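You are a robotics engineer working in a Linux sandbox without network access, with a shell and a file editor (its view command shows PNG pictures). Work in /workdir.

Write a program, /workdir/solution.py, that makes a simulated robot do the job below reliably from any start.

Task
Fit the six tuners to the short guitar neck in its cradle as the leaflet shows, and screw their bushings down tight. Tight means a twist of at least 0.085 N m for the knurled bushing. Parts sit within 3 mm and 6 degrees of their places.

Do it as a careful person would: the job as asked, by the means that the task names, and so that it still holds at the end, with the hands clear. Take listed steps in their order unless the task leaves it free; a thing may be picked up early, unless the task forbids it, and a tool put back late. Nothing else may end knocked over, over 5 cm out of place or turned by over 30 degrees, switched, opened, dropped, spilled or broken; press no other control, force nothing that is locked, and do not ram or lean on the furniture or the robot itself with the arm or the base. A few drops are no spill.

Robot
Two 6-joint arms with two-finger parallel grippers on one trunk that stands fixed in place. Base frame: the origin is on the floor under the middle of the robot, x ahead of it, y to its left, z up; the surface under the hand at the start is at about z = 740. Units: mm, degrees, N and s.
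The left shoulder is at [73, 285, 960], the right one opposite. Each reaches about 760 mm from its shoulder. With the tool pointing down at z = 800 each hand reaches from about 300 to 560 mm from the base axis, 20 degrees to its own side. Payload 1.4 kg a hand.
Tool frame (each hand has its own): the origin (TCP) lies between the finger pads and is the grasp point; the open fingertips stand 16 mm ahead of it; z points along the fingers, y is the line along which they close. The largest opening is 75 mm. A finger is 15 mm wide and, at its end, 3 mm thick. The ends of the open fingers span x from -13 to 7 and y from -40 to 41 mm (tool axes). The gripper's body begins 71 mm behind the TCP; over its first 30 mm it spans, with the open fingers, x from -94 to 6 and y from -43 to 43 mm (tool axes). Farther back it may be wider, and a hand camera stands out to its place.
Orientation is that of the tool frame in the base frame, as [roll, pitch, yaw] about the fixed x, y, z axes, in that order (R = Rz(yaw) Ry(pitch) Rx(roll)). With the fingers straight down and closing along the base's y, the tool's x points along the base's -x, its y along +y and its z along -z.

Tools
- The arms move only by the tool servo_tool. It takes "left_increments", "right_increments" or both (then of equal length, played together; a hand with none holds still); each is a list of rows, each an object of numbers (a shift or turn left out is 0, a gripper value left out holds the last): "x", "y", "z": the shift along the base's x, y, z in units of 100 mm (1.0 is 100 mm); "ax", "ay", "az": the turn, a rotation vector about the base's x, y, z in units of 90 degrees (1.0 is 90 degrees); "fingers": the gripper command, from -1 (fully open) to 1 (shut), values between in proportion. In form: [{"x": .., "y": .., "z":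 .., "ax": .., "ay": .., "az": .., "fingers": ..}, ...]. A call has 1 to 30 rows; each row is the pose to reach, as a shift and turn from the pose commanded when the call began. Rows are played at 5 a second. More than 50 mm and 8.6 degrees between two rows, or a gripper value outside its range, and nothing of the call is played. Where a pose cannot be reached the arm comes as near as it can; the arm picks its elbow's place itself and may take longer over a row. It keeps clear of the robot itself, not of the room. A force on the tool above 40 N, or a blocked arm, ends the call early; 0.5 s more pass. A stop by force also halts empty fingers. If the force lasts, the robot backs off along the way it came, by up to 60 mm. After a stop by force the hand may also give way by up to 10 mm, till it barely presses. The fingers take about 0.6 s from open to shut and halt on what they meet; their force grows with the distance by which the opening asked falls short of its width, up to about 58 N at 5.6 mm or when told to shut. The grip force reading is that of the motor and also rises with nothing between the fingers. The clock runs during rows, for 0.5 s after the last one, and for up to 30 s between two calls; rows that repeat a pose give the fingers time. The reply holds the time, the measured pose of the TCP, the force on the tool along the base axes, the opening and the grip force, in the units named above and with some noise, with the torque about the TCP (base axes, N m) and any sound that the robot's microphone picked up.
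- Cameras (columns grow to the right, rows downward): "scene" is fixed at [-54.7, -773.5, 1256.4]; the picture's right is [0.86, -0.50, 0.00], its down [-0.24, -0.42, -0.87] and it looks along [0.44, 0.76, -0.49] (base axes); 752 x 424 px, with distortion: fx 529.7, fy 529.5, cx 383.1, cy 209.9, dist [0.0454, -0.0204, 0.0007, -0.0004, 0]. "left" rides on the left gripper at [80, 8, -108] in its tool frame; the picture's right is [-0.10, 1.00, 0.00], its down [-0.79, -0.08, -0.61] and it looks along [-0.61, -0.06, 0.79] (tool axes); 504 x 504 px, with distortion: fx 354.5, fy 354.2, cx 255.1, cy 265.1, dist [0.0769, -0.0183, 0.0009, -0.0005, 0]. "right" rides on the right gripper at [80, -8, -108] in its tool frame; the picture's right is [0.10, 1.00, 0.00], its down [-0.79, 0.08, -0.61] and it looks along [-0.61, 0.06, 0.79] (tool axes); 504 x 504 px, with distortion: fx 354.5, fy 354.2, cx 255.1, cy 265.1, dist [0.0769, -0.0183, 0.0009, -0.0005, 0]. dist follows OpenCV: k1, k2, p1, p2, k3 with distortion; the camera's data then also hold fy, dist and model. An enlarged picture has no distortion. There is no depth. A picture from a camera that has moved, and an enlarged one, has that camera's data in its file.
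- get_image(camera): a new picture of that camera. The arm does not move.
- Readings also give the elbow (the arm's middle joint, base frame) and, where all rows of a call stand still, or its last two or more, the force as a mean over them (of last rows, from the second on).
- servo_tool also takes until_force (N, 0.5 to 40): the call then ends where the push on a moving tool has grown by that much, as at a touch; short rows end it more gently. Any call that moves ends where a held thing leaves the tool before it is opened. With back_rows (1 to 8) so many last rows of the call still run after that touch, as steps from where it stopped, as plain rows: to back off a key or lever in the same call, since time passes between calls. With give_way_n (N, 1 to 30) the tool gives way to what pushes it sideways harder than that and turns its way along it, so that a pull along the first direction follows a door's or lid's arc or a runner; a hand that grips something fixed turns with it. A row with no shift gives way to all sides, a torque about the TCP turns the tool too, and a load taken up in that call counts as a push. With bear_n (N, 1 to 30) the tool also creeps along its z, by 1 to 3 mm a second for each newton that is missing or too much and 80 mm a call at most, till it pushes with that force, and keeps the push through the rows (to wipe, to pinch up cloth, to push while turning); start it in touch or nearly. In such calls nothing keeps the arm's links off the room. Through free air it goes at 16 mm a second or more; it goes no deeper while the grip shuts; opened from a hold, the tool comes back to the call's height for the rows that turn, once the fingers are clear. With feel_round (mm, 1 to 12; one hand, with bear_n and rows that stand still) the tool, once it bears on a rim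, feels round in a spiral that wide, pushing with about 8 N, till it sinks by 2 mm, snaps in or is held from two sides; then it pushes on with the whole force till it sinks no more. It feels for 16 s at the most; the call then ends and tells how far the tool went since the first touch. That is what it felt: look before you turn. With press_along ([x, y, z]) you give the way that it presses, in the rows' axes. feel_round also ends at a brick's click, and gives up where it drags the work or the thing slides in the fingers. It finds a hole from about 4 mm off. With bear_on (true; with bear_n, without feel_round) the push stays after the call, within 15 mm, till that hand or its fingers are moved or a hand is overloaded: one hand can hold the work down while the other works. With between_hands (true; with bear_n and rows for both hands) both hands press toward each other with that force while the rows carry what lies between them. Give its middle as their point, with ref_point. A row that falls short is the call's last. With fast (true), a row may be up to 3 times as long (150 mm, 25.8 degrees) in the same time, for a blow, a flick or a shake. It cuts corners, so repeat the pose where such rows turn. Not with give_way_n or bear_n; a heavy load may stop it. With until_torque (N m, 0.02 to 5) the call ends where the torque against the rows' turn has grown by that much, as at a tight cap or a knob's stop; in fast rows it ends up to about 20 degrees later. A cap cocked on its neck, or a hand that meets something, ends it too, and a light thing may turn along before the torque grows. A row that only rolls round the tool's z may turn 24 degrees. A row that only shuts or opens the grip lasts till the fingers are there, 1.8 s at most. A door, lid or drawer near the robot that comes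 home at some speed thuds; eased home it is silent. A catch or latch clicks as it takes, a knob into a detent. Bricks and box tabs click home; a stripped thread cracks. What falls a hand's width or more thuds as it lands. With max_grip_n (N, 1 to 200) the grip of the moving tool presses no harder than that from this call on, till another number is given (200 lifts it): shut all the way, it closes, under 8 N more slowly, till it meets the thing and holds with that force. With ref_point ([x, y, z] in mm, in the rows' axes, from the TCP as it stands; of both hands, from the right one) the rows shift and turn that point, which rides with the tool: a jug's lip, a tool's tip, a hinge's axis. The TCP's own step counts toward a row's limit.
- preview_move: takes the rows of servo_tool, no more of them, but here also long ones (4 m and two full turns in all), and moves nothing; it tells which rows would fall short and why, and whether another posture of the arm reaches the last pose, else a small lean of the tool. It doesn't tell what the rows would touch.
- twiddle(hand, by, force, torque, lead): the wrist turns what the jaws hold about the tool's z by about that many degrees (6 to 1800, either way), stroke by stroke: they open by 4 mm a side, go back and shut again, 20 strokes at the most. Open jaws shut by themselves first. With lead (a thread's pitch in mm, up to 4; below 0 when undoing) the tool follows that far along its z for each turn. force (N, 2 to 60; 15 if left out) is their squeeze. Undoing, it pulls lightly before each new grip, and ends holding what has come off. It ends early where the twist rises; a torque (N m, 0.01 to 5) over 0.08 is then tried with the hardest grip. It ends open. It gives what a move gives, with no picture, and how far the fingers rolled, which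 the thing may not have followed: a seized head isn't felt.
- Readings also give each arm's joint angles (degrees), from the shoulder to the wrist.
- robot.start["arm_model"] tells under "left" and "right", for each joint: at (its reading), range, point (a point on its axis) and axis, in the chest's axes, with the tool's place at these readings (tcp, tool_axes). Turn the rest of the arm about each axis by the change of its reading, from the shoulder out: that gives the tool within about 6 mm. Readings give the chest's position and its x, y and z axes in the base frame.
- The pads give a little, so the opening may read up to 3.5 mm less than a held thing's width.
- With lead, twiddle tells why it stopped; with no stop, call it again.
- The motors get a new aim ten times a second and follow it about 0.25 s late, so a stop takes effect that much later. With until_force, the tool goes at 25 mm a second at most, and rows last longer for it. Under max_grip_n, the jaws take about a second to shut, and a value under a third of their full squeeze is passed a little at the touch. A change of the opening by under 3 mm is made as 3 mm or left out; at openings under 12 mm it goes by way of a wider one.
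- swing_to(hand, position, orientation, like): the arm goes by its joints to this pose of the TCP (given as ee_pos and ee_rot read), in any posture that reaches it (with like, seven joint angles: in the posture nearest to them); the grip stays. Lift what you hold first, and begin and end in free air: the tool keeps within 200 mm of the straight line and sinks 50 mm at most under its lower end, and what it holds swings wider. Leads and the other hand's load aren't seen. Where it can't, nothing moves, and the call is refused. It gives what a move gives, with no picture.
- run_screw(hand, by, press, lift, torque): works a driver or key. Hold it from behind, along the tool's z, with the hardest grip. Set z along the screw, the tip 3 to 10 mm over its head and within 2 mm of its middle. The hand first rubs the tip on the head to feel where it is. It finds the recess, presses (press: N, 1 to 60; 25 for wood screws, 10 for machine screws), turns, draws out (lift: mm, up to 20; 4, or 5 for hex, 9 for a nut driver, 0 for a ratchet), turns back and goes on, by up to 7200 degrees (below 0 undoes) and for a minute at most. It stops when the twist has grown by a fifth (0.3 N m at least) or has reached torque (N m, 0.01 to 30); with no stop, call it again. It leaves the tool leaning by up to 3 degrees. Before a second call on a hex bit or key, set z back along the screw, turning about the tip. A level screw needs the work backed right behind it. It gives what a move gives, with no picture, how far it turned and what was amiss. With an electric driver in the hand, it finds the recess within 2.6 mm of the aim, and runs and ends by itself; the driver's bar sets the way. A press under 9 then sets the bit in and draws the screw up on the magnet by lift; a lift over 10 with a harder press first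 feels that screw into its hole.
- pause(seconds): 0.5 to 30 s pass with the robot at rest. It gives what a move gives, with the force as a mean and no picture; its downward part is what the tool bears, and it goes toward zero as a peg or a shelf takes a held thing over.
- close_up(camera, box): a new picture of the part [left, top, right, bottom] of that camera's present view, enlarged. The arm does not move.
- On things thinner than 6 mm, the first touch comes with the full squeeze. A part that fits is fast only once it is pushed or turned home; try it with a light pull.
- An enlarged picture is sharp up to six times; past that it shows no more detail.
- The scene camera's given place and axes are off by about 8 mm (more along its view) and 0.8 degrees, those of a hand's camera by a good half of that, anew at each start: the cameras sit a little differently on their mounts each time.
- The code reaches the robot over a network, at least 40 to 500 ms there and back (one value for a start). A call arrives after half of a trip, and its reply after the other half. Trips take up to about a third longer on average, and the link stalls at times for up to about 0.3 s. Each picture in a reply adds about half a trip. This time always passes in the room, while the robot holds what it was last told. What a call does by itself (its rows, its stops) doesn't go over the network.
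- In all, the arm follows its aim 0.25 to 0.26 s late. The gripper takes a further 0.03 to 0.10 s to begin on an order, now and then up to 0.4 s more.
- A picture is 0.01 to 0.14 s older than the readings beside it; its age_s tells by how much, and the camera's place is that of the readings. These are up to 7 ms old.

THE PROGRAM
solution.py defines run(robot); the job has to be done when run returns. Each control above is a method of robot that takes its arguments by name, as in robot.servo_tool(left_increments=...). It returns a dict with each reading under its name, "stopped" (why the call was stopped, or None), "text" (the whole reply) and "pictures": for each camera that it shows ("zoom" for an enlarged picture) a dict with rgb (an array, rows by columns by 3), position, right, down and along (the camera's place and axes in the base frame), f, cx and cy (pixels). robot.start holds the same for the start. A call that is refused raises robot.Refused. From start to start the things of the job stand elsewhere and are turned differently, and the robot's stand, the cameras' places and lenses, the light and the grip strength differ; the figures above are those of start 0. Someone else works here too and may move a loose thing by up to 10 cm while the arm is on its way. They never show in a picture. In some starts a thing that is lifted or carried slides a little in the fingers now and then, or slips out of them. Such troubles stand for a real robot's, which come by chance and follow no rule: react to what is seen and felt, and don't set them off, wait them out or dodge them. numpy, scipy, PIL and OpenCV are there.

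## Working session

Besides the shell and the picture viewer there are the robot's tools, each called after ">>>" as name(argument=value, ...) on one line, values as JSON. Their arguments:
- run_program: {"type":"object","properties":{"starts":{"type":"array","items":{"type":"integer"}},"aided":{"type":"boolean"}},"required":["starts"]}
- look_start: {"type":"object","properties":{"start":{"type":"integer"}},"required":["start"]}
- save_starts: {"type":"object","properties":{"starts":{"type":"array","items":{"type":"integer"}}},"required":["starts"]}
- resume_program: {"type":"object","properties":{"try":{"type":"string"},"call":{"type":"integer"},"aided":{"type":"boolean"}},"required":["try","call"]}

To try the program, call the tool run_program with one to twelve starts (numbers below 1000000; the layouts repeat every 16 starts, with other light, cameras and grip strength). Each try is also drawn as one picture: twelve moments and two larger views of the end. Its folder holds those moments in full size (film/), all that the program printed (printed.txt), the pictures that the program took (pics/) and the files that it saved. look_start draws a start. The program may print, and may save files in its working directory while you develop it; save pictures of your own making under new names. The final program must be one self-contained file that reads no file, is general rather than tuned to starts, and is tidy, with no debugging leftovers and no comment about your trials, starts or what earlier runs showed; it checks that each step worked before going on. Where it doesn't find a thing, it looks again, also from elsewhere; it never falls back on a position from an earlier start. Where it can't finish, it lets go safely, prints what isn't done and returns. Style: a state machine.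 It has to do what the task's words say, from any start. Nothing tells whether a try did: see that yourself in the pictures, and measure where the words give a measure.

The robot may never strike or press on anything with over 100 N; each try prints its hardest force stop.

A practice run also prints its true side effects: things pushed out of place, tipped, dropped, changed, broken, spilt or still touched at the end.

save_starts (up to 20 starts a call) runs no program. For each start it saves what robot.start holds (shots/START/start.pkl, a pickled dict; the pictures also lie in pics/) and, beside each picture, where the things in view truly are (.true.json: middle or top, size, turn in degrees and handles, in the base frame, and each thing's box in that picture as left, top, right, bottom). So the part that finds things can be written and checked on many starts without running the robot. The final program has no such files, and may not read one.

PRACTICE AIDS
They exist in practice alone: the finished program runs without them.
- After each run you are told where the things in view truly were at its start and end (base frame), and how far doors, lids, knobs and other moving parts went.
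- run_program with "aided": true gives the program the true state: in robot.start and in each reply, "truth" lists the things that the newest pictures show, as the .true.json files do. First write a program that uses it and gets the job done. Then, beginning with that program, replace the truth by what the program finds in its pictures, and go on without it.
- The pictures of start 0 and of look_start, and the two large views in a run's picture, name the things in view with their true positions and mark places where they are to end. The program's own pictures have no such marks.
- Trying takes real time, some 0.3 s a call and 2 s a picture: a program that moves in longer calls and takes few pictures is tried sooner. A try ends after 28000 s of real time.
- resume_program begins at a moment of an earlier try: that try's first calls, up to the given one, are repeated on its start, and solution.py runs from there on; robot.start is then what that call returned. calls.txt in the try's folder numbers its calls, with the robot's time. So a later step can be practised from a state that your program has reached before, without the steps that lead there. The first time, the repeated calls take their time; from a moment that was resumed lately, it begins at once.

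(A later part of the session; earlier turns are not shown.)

View /workdir/tmp/a.png

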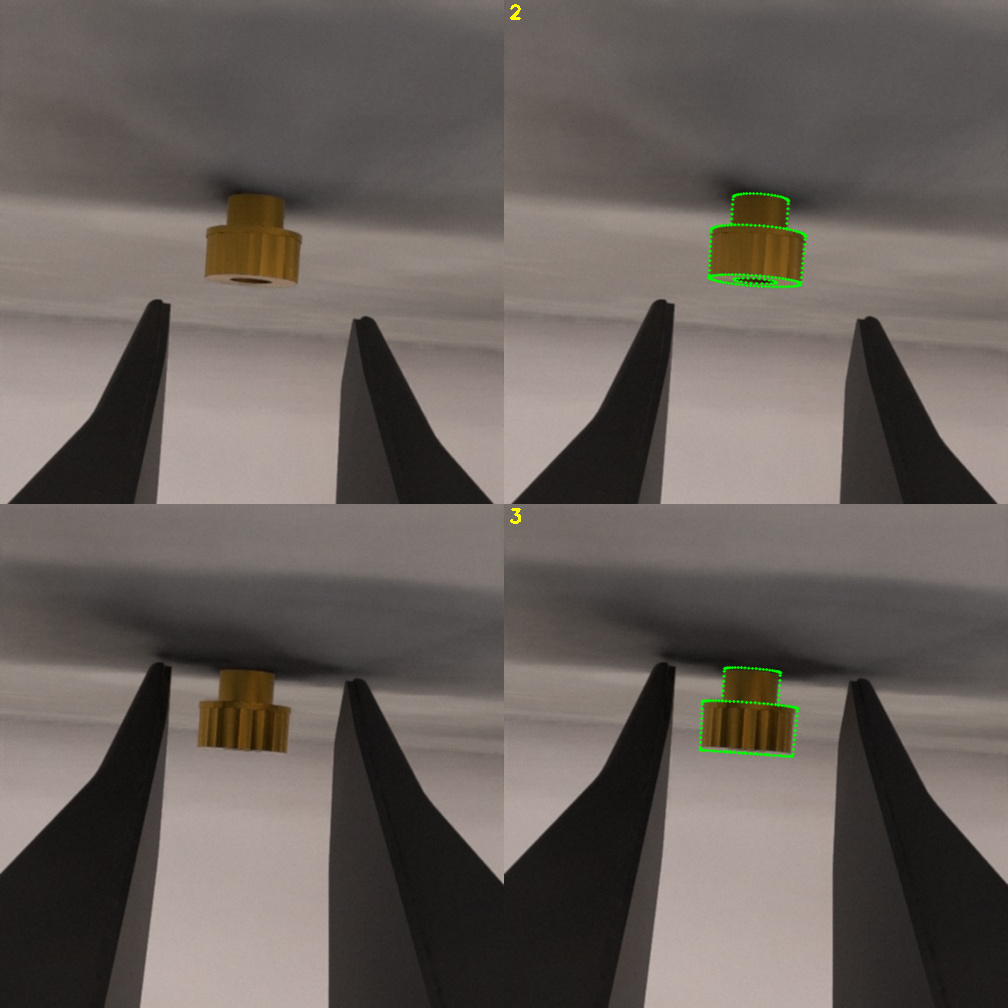

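```bash
cd /workdir; ls; ls src dev; wc -l src/*
```

```text
build
dev
pics
runs
shots
solution.py
src
start0
tmp
dev:
__pycache__
build.py
collect0.py
collect1.py
collect2.py
data.py
dv.py
e1.py
e2.py
e3.py
e4.py
e5.py
e6.py
ed.py
edge.py
go.py
harness.py
kin.py
layouts.py
m.py
mont.py
mot.py
off.py
p1.py
p2.py
p3.py
p4.py
plot.py
rect.py
rect2.py
rv.py
sf.py
sfit.py
sfm1.py
sfm2.py
sfm3.py
shapes.py
show.py
t1.py
t2.py
t3.py
t4.py
t5.py
t6.py
t7.py
u1.py
u2.py
u3.py
u4.py
u5.py
v1.py
v2.py
v3.py
v4.py
v5.py
v6.py
vis.py
w1.py
w2.py
w3.py
w4.py
w5.py
w6.py
w7.py
w8.py
x1.py
x2.py
x3.py
x4.py
x5.py
x6.py
xlib.py
xp.py
y1.py
y2.py
y3.py
y4.py
z1.py
z2.py
z3.py

src:
1_geometry.py
2_arm.py
3_vision.py
4_models.py
4b_kinds.py
5_motion.py
6_finding.py
7_scene.py
8_planning.py
9_job.py
   117 src/1_geometry.py
   121 src/2_arm.py
   251 src/3_vision.py
   176 src/4_models.py
    54 src/4b_kinds.py
   255 src/5_motion.py
   167 src/6_finding.py
   290 src/7_scene.py
   206 src/8_planning.py
   553 src/9_job.py
  2190 total
```

```bash
cd /workdir; cat src/1_geometry* src/2_arm* src/3_vision*
```

```text
"""Fits six tuners to a short guitar neck in its cradle and screws their bushings tight.

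Lengths are in mm, angles in degrees, poses are 4 x 4 matrices in the base frame. The arms are
calibrated against the cradle's blue block, things are located by fitting the edges of their
shapes to the hand cameras' pictures, and a state machine (Job) works through the leaflet.
"""
from collections import namedtuple
from copy import copy
from enum import Enum
from functools import lru_cache
from itertools import product

import cv2
import numpy as np
from scipy.spatial import ConvexHull
from scipy.spatial.transform import Rotation

X, Y, Z = np.eye(3)
DOWN = np.diag([-1.0, 1.0, -1.0])
TABLE = 740.0


class Trouble(Exception):
    """A step did not work out; the job looks again and goes on from what it finds."""


# ---------------------------------------------------------------- poses

def turn(vector):
    """Rotation matrices for rotation vectors."""
    v = np.radians(np.asarray(vector, float))
    return Rotation.from_rotvec(v.reshape(-1, 3)).as_matrix().reshape(v.shape[:-1] + (3, 3))


def about(axis, degrees):
    return turn(np.multiply.outer(degrees, axis))


def turn_of(matrix):
    return Rotation.from_matrix(matrix).as_rotvec(degrees=True)


def pose(position=(0, 0, 0), rotation=np.eye(3)):
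    position, rotation = np.asarray(position, float), np.asarray(rotation, float)
    out = np.zeros(np.broadcast_shapes(position.shape[:-1], rotation.shape[:-2]) + (4, 4))
    out[..., :3, :3], out[..., :3, 3], out[..., 3, 3] = rotation, position, 1
    return out


def inv(T):
    return np.linalg.inv(T)


def apply(T, points):
    points = np.asarray(points, float)
    if points.ndim == 1:
        return T[..., :3, :3] @ points + T[..., :3, 3]
    return points @ np.swapaxes(T[..., :3, :3], -1, -2) + T[..., None, :3, 3]


def shifted(T, shift):
    return pose(shift) @ T


def raised(T, height):
    return shifted(T, np.multiply.outer(height, Z))


def nudged(T, step):
    return pose(T[..., :3, 3] + step[..., :3], turn(step[..., 3:]) @ T[..., :3, :3])


def gap(A, B):
    """The shift and turn that lead from pose A to pose B."""
    rotation = B[..., :3, :3] @ np.swapaxes(A[..., :3, :3], -1, -2)
    return np.concatenate([B[..., :3, 3] - A[..., :3, 3], turn_of(rotation)], -1)


def length(v):
    return np.linalg.norm(v, axis=-1)


def unit(v):
    return v / np.maximum(length(v), 1e-9)[..., None]


def angle(a, b):
    return np.degrees(np.arccos(np.clip((unit(a) * unit(b)).sum(-1), -1, 1)))


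def bearing(v):
    return np.degrees(np.arctan2(v[..., 1], v[..., 0]))


def tilt(T):
    return angle(T[..., :3, 2], Z)


def spin(T, degrees):
    return T @ pose(rotation=about(Z, degrees))


def hand(yaw=0, lean=0, roll=0):
    """The tool's rotation: fingers down, leaning forward about the line along which they close."""
    return about(Z, yaw) @ about(Y, -np.asarray(lean)) @ about(X, roll) @ DOWN


def combinations(*values):
    """One flat array for each list of values, holding every combination."""
    return [column.ravel() for column in np.meshgrid(*values, indexing="ij")]


def grid(reach, step, axes=(X, Y)):
    counts = np.round(np.broadcast_to(reach, len(axes)) / step)
    return np.transpose(combinations(*[np.arange(-n, n + 1) for n in counts])) * step @ np.array(axes)


# ---------------------------------------------------------------- arms

ARM_BASE = {"left": np.array([60.0, 300.0, 960.0]), "right": np.array([60.0, -300.0, 960.0])}
JOINT_LOW = np.array([-148, -88, 16.5, -88, -88, -118])
JOINT_HIGH = np.array([148, 118, 175, 88, 88, 118.0])
WRIST_TO_TCP = np.array([44, 0, 166.3])
FRICTION_LAG = np.array([0.12, 0.33, 0.28, 0.7, 0.48, 0.65])
BACKLASH = 0.06
SAG = np.array([0, 0.05, 0.02, 0.55, 0.7, 0])
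HOME = np.array([0, 20, 100, 60, 0, 0.0])
OPEN = 75.0
# Likely size of an arm's errors: joint offsets, further sag per N m, shift and turn of its stand and of its camera.
ERROR_SPREAD = np.concatenate([(1, 1, 1, 4, 2, 3), (0.01, 0.04, 0.04, 0.3, 0.4, 0.01),
                               (15, 8, 8, 0.5, 1.5, 0.01), (4, 4, 4, 0.6, 0.6, 0.6)])


def chain(side, q):
    """Joint origins, joint axes and tool pose for joint angles q."""
    q = np.asarray(q, float)
    R1 = about(Z, q[..., 0])
    R2 = R1 @ about(Y, q[..., 1])
    R3 = R2 @ about(Y, q[..., 2] - 90)
    R4 = R3 @ about(Y, q[..., 3] - 90)
    R5 = R4 @ about(X, -q[..., 4])
    R6 = R5 @ about(Z, -q[..., 5]) @ DOWN
    shoulder = ARM_BASE[side] + R1 @ [20, 0, 0]
    elbow = shoulder + R2 @ [0, 0, 264]
    knuckle = elbow + R3 @ [245, 0, 60]
    wrist = knuckle + R4 @ [0, 0, -74]
    origins = np.stack([np.broadcast_to(ARM_BASE[side], wrist.shape), shoulder, elbow, knuckle, wrist, wrist], -2)
    axes = np.stack([R1[..., 2], R1[..., 1], R1[..., 1], R1[..., 1], -R4[..., 0], -R5[..., 2]], -2)
    return origins, axes, pose(wrist + R6 @ WRIST_TO_TCP, R6)


def forward(side, q):
    return chain(side, q)[2]


def inverse(side, T):
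    """Joint angles for tool poses; where the arm is too short, it stretches out toward them."""
    R = T[..., :3, :3]
    wrist = T[..., :3, 3] - R @ WRIST_TO_TCP - ARM_BASE[side]
    q1 = bearing(wrist)
    M = about(Z, -q1) @ R @ DOWN
    pitch = np.arctan2(M[..., 0, 2], M[..., 2, 2])
    u = np.hypot(wrist[..., 0], wrist[..., 1]) - 20 + 74 * np.sin(pitch)
    v = wrist[..., 2] + 74 * np.cos(pitch)
    forearm = np.hypot(245, 60)
    bend = np.arccos(np.clip((u * u + v * v - 264 ** 2 - forearm ** 2) / (2 * 264 * forearm), -1, 0.999))
    q2 = np.arctan2(u, v) - np.arctan2(forearm * np.sin(bend), 264 + forearm * np.cos(bend))
    q3 = bend + np.arctan2(60, 245)
    q5, q6 = np.arcsin(np.clip(M[..., 1, 2], -1, 1)), -np.arctan2(M[..., 1, 0], M[..., 1, 1])
    return np.stack([q1, *np.degrees([q2, q3, pitch + np.pi - q2 - q3, q5, q6])], -1)


def gravity(side, q):
    """Torque of the arm's own weight on each joint, N m."""
    origins, axes, tool = chain(side, q)
    links = (origins[..., 1:4, :] + origins[..., 2:5, :]) / 2
    wrist_and_hand = origins[..., 4:, :] + np.array([[20], [80]]) * tool[..., None, :3, 2]
    weights = np.triu(np.ones((6, 5)), -1) * np.array([1.4, 1.0, 0.45, 0.4, 0.6]) * 9.81e-3
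    levers = weights @ np.concatenate([links, wrist_and_hand], -2) - weights.sum(1)[:, None] * origins
    return (np.cross(levers, -Z) * axes).sum(-1)


def camera_pose(picture):
    u, _, v = np.linalg.svd(np.transpose([picture["right"], picture["down"], picture["along"]]))
    return pose(picture["position"], u @ v)


class ArmModel:
    """One arm's readings, and the errors that lie between them and where the tool really is."""

    def __init__(self, side, start):
        self.side = side
        self.errors, self.slack = np.zeros(len(ERROR_SPREAD)), np.zeros(6)
        self.given_mount = inv(self.read_pose(start)) @ camera_pose(start["pictures"][side])
        self.q = inverse(side, self.read_pose(start))
        self.note(start)

    def read_pose(self, reply):
        rotation = Rotation.from_euler("xyz", reply[self.side + "_ee_rot"], degrees=True)
        return pose(reply[self.side + "_ee_pos"], rotation.as_matrix())

    def note(self, reply):
        self.note_pose(self.read_pose(reply))
        self.width = reply[self.side + "_gripper_width"]
        self.force = np.array(reply.get(self.side + "_mean force", reply[self.side + "_wrist_force"]))
        self.torque = np.array(reply[self.side + "_wrist_torque"])

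    def note_pose(self, T):
        q = inverse(self.side, T)
        self.slack = np.clip(self.slack + (q - self.q) / 0.15, -1, 1)
        self.q = q

    def bent(self, q):
        return self.errors[:6] + (SAG + self.errors[6:12]) * gravity(self.side, q)

    def stand(self):
        return nudged(pose(ARM_BASE[self.side]), self.errors[12:18]) @ pose(-ARM_BASE[self.side])

    def tool_at(self, q, slack=0):
        return self.stand() @ forward(self.side, q + self.bent(q) - BACKLASH * slack)

    def tool(self):
        return self.tool_at(self.q, self.slack)

    def mount(self):
        return nudged(self.given_mount, self.errors[18:])

    def joints(self, T):
        """The joint readings at which the tool really has the given poses."""
        q = inverse(self.side, inv(self.stand()) @ T)
        return q - self.bent(q - self.bent(q))

    def margin(self, T):
        """How far the joints stay from their limits at the given poses; below zero where out of reach."""
        q = np.array([self.joints(T), inverse(self.side, T), inverse(self.side, inv(self.stand()) @ T)])
        return np.minimum(q - JOINT_LOW, JOINT_HIGH - q).min((0, -1))


# ---------------------------------------------------------------- shapes in pictures

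# Colours by which a solid stands out from what lies behind its outline.
BRIGHT, BLUE, WARM = unit(np.array([[1, 1, 1], [0, 0, 1], [1, 0, -1.0]]))
COLD = unit(np.array([-1, -0.3, 0.3]))
ANY = np.zeros(3)


def box(low, high):
    return np.transpose(combinations(*zip(low, high))).astype(float)


def lathe(*rings, sides=24):
    """Corners of a solid turned round z, from (radius, height) rings."""
    a = np.arange(sides) * 2 * np.pi / sides
    return np.vstack([np.c_[r * np.cos(a), r * np.sin(a), np.full(sides, z)] for r, z in rings])


def slab(outline, *levels):
    """Corners of a flat solid, from its outline and (inset, height) levels."""
    outline = np.array(outline, float)
    middle, half = (outline.max(0) + outline.min(0)) / 2, np.ptp(outline, axis=0) / 2
    return np.vstack([np.c_[middle + (outline - middle) * (1 - inset / half), np.full(len(outline), z)]
                      for inset, z in levels])


def rounded(low, high, radius):
    a = np.radians([0, 30, 60, 90])
    arc = radius * (np.c_[np.cos(a), np.sin(a)] - 1)
    return np.vstack([arc * sign + np.where(sign > 0, high, low) for sign in box((-1, -1), (1, 1))])


def edge(a, b, n1, n2, colour, sharp, spacing):
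    """Samples along the edge from a to b between two faces with the normals n1 and n2."""
    size = length(b - a)
    count = max(1, round(size / spacing))
    points = a + np.outer((np.arange(count) + 0.5) / count, b - a)
    return np.c_[points, np.tile(np.r_[(b - a) / size, n1, n2, colour, sharp, size / count / spacing], (count, 1))]


def rim(centre, radius, up, colour):
    """Edge samples round the mouth of a hole."""
    corners = lathe((radius, 0))
    return [edge(centre + a, centre + b, up * Z, -unit(a + b), colour, True, 1.0)
            for a, b in zip(corners, np.roll(corners, 1, 0))]


class Shape:
    """Convex solids, each given as (corners, colour), with samples along their edges.

    The edges of a solid whose colour is None are not looked for; marks are further edges.
    The hands keep a berth from it beyond their usual margins."""

    def __init__(self, solids, spacing=1.0, marks=(), matte=True, berth=0):
        self.matte, self.berth = matte, berth
        self.solids = [corners for corners, _ in solids]
        self.corners = np.vstack(self.solids)
        self.planes, rows = [], [np.zeros((0, 17))]
        for corners, colour in solids:
            hull = ConvexHull(corners)
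            self.planes.append(np.unique(hull.equations.round(6), axis=0))
            for face, k in np.ndindex(hull.neighbors.shape):
                other = hull.neighbors[face, k]
                n1, n2 = hull.equations[[face, other], :3]
                if colour is not None and face < other and n1 @ n2 < 0.99999:
                    a, b = hull.points[np.delete(hull.simplices[face], k)]
                    rows.append(edge(a, b, n1, n2, colour, n1 @ n2 < 0.84, spacing))
        rows = np.vstack(rows)
        aside = 0.1 * (rows[:, 6:9] - rows[:, 9:12])
        flush = np.maximum(self.depth(rows[:, :3] + aside), self.depth(rows[:, :3] - aside)) > 0.05
        rows = np.vstack([rows[~flush], *marks])
        self.point, self.along, self.n1, self.n2, self.colour = np.split(rows[:, :15], 5, axis=1)
        self.sharp, self.weight = rows[:, 15] > 0, rows[:, 16]

    def depth(self, points):
        """How far points lie inside the shape; below zero outside it."""
        return np.max([-(points @ planes[:, :3].T + planes[:, 3]).max(-1) for planes in self.planes], axis=0)

    def hides(self, points, eye, grown=-0.05):
        hidden = np.zeros(len(points), bool)
        for planes in self.planes:
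            here = points @ planes[:, :3].T + planes[:, 3] - grown
            there = planes[:, :3] @ eye + planes[:, 3] - grown
            cross = here / np.where(here == there, 1e-9, here - there)
            enter, leave = np.where(here > 0, cross, 0).max(1), np.where(there > 0, cross, 1).min(1)
            hidden |= (enter < leave) & ~((here > 0) & (there > 0)).any(1)
        return hidden


class Thing:
    def __init__(self, shape, T):
        self.shape, self.pose = shape, T

    @property
    def position(self):
        return self.pose[:3, 3]


class View:
    """An undistorted picture from a hand's camera. Screens are the things that stand in its way."""

    def __init__(self, picture, arm):
        self.rgb = picture["rgb"]
        self.f, self.centre = picture["f"], np.array([picture["cx"], picture["cy"]])
        self.size = np.array(self.rgb.shape[1::-1])
        self.image = cv2.GaussianBlur(np.sqrt(self.rgb.astype(np.float32)), (0, 0), 0.8)
        self.arm, self.q, self.slack, self.width, self.tool = arm, arm.q, arm.slack, arm.width, arm.tool()
        self.camera = self.tool @ arm.mount()
        self.eye = self.camera[:3, 3]
        self.screens = [Thing(gripper(round(self.width * 2) / 2), self.tool)]

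    def past(self, things):
        """The same view, with those things as further screens that reach into it."""
        view = copy(self)
        outlines = [self.project(apply(thing.pose, thing.shape.corners)) for thing in things]
        view.screens = self.screens + [thing for thing, pixels in zip(things, outlines)
                                       if (pixels.max(0) > 0).all() and (pixels.min(0) < self.size).all()]
        return view

    def open(self, margin=3):
        """The pixels that the screens leave open."""
        mask = np.zeros(self.rgb.shape[:2], np.uint8)
        for thing in self.screens:
            for solid in thing.shape.solids:
                corners = apply(thing.pose, solid[:, None] + margin * box((-1, -1, -1), (1, 1, 1))).reshape(-1, 3)
                cv2.fillConvexPoly(mask, cv2.convexHull(np.int32(np.clip(self.project(corners), -3e4, 3e4))), 1)
        return mask == 0

    def project(self, points):
        c = (points - self.eye) @ self.camera[:3, :3]
        return self.centre + self.f * c[..., :2] / np.maximum(c[..., 2:], 1)

    def rays(self, pixels):
        flat = (pixels - self.centre) / self.f
        return unit(np.concatenate([flat, np.ones_like(flat[..., :1])], -1) @ self.camera[:3, :3].T)

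    def at_height(self, pixels, z):
        rays = self.rays(pixels)
        return self.eye + rays * (z - self.eye[2]) / np.minimum(rays[..., 2:], -1e-3)

    def scale(self, point):
        """Pixels per millimetre at a point."""
        return self.f / np.maximum((point - self.eye) @ self.camera[:3, 2], 1)

    def shows(self, points, grown=0.8):
        pixels = self.project(points)
        seen = ((pixels > 4) & (pixels < self.size - 4)).all(-1)
        for thing in self.screens:
            back = inv(thing.pose)
            seen[seen] = ~thing.shape.hides(apply(back, points[seen]), apply(back, self.eye), grown)
        return seen

    def edges(self, shape, T):
        """The visible edge samples of a shape: indices, pixels, normals and the colour step along them."""
        eye = apply(inv(T), self.eye)
        sight = unit(eye - shape.point)
        f1, f2 = (shape.n1 * sight).sum(1), (shape.n2 * sight).sum(1)
        outline = (f1 > 0) != (f2 > 0)
        index = np.flatnonzero(outline | shape.sharp & (f1 > 0.1) & (f2 > 0.1))
        index = index[~shape.hides(shape.point[index], eye)]
        index = index[self.shows(apply(T, shape.point[index]))]
        point, n1, n2, outline = shape.point[index], shape.n1[index], shape.n2[index], outline[index, None]
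        pixels = self.project(apply(T, point))
        normal = unit(self.project(apply(T, point + 0.1 * shape.along[index])) - pixels)[:, ::-1] * [1, -1]
        outward = self.project(apply(T, point + 0.1 * np.where(outline, n1 + n2, n2 - n1))) - pixels
        normal *= np.where((normal * outward).sum(1) < 0, -1, 1)[:, None]
        rise = (n2 - n1) @ T[2, :3]
        shading = np.sign(rise) * (np.abs(rise) > 0.5) * shape.colour[index].any(1) * shape.matte
        return index, pixels, normal, np.where(outline, -shape.colour[index], np.outer(shading, BRIGHT))

    def sample(self, pixels):
        pixels = pixels.astype(np.float32)
        return cv2.remap(self.image, pixels[..., 0], pixels[..., 1], cv2.INTER_LINEAR, borderMode=cv2.BORDER_REPLICATE)

    def seek(self, pixels, normal, colour, reach):
        """The offset along each normal at which the expected colour step is found, and its strength."""
        step = max(reach / 12, 0.5)
        half = max(1, round(1.2 / step))
        count = np.ceil(reach / step) + half + 1
        t = np.arange(-count, count + 1) * step
        line = pixels[:, None] + t[:, None] * normal[:, None]
        along = normal[:, None, ::-1] * [1, -1]
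        profile = sum(self.sample(line + k * along) for k in (-2, 0, 2)) / 3
        power, t = step_strength(profile[:, 2 * half:] - profile[:, :-2 * half], colour), t[half + 1:-half - 1]
        a, b, c = power[:, :-2], power[:, 1:-1], power[:, 2:]
        merit = np.where((b >= a) & (b >= c), b * np.exp(-(t / reach) ** 2), 0)
        pick = np.arange(len(pixels)), merit.argmax(1)
        offset = t[pick[1]] + step / 2 * (a - c)[pick] / np.minimum((a - 2 * b + c)[pick], -1e-6)
        return offset, np.where(merit[pick] > 0, b[pick], 0)

    def support(self, shape, T, shifts, slack):
        """For each shift of a pose, how much of the shape's edges the picture bears out, and of how much."""
        index, pixels, normal, colour = self.edges(shape, T)
        if len(index) == 0:
            return np.zeros(len(shifts)), 0.0
        middle = apply(T, shape.point[index].mean(0))
        spots = pixels[:, None] + (self.project(middle + shifts) - self.project(middle))
        across = normal[:, None] * max(slack * self.scale(middle), 1.0)
        power = step_strength(self.sample(spots + across) - self.sample(spots - across), colour)
        weight = shape.weight[index] * np.where(colour.any(1), 1, 0.6)
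        return weight @ np.tanh(power / 0.8), weight.sum()


def step_strength(change, colour):
    return np.where(colour.any(1)[:, None], np.einsum("nsc,nc->ns", change, colour), length(change) - 0.2)


def support(shape, T, views, shifts=np.zeros((1, 3)), slack=0.35):
    """The share of a shape's edges that the views bear out, for each shift of its pose."""
    found, sought = zip(*[view.support(shape, T, shifts, slack) for view in views])
    return np.sum(found, axis=0) / (sum(sought) + 5)


def search(shape, poses, views, shifts, slack=0.35):
    """Each pose under the shift that suits the views best, the best supported first."""
    scores = np.array([support(shape, T, views, shifts, slack) for T in poses])
    return [shifted(poses[i], shifts[scores[i].argmax()]) for i in np.argsort(-scores.max(1))]


Fit = namedtuple("Fit", "pose support certainty")


def fit(shape, T, views, spread, reaches, prior=None, axes=np.eye(3)):
    """Moves pose T till the shape's edges lie on those in the views.

    spread tells how far it may lie from the prior, as shifts along and turns about the given axes;
    reaches are the widths within which the edges are sought, round by round."""
    prior = T if prior is None else prior
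    stiffness = np.kron(np.eye(2), axes.T) / np.reshape(spread, (6, 1))
    stiffness = stiffness.T @ stiffness
    for reach in reaches:
        slopes, misses, trust = [np.zeros((0, 6))], [np.zeros(0)], [np.zeros(0)]
        for view in views:
            index, pixels, normal, colour = view.edges(shape, T)
            if len(index):
                scale = view.scale(T[:3, 3])
                offset, strength = view.seek(pixels, normal, colour, max(reach * scale, 1.2))
                moves = view.project(apply(nudged(T, 0.01 * np.eye(6)), shape.point[index])) - pixels
                slopes.append((moves * normal).sum(2).T / 0.01 / scale)
                misses.append(offset / scale)
                trust.append(np.clip(strength / 0.8, 0, 1) ** 2 * shape.weight[index] * np.where(colour.any(1), 1, 0.4))
        J, miss, trust = np.vstack(slopes), np.concatenate(misses), np.concatenate(trust)
        step = np.zeros(6)
        for _ in range(4):
            w = trust / (reach ** 2 + 9 * (miss - J @ step) ** 2)
            certainty = J.T * w @ J
            step = np.linalg.solve(certainty + stiffness, J.T * w @ miss + stiffness @ gap(T, prior))
        T = nudged(T, step)
    return Fit(T, support(shape, T, views)[0], certainty)
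```

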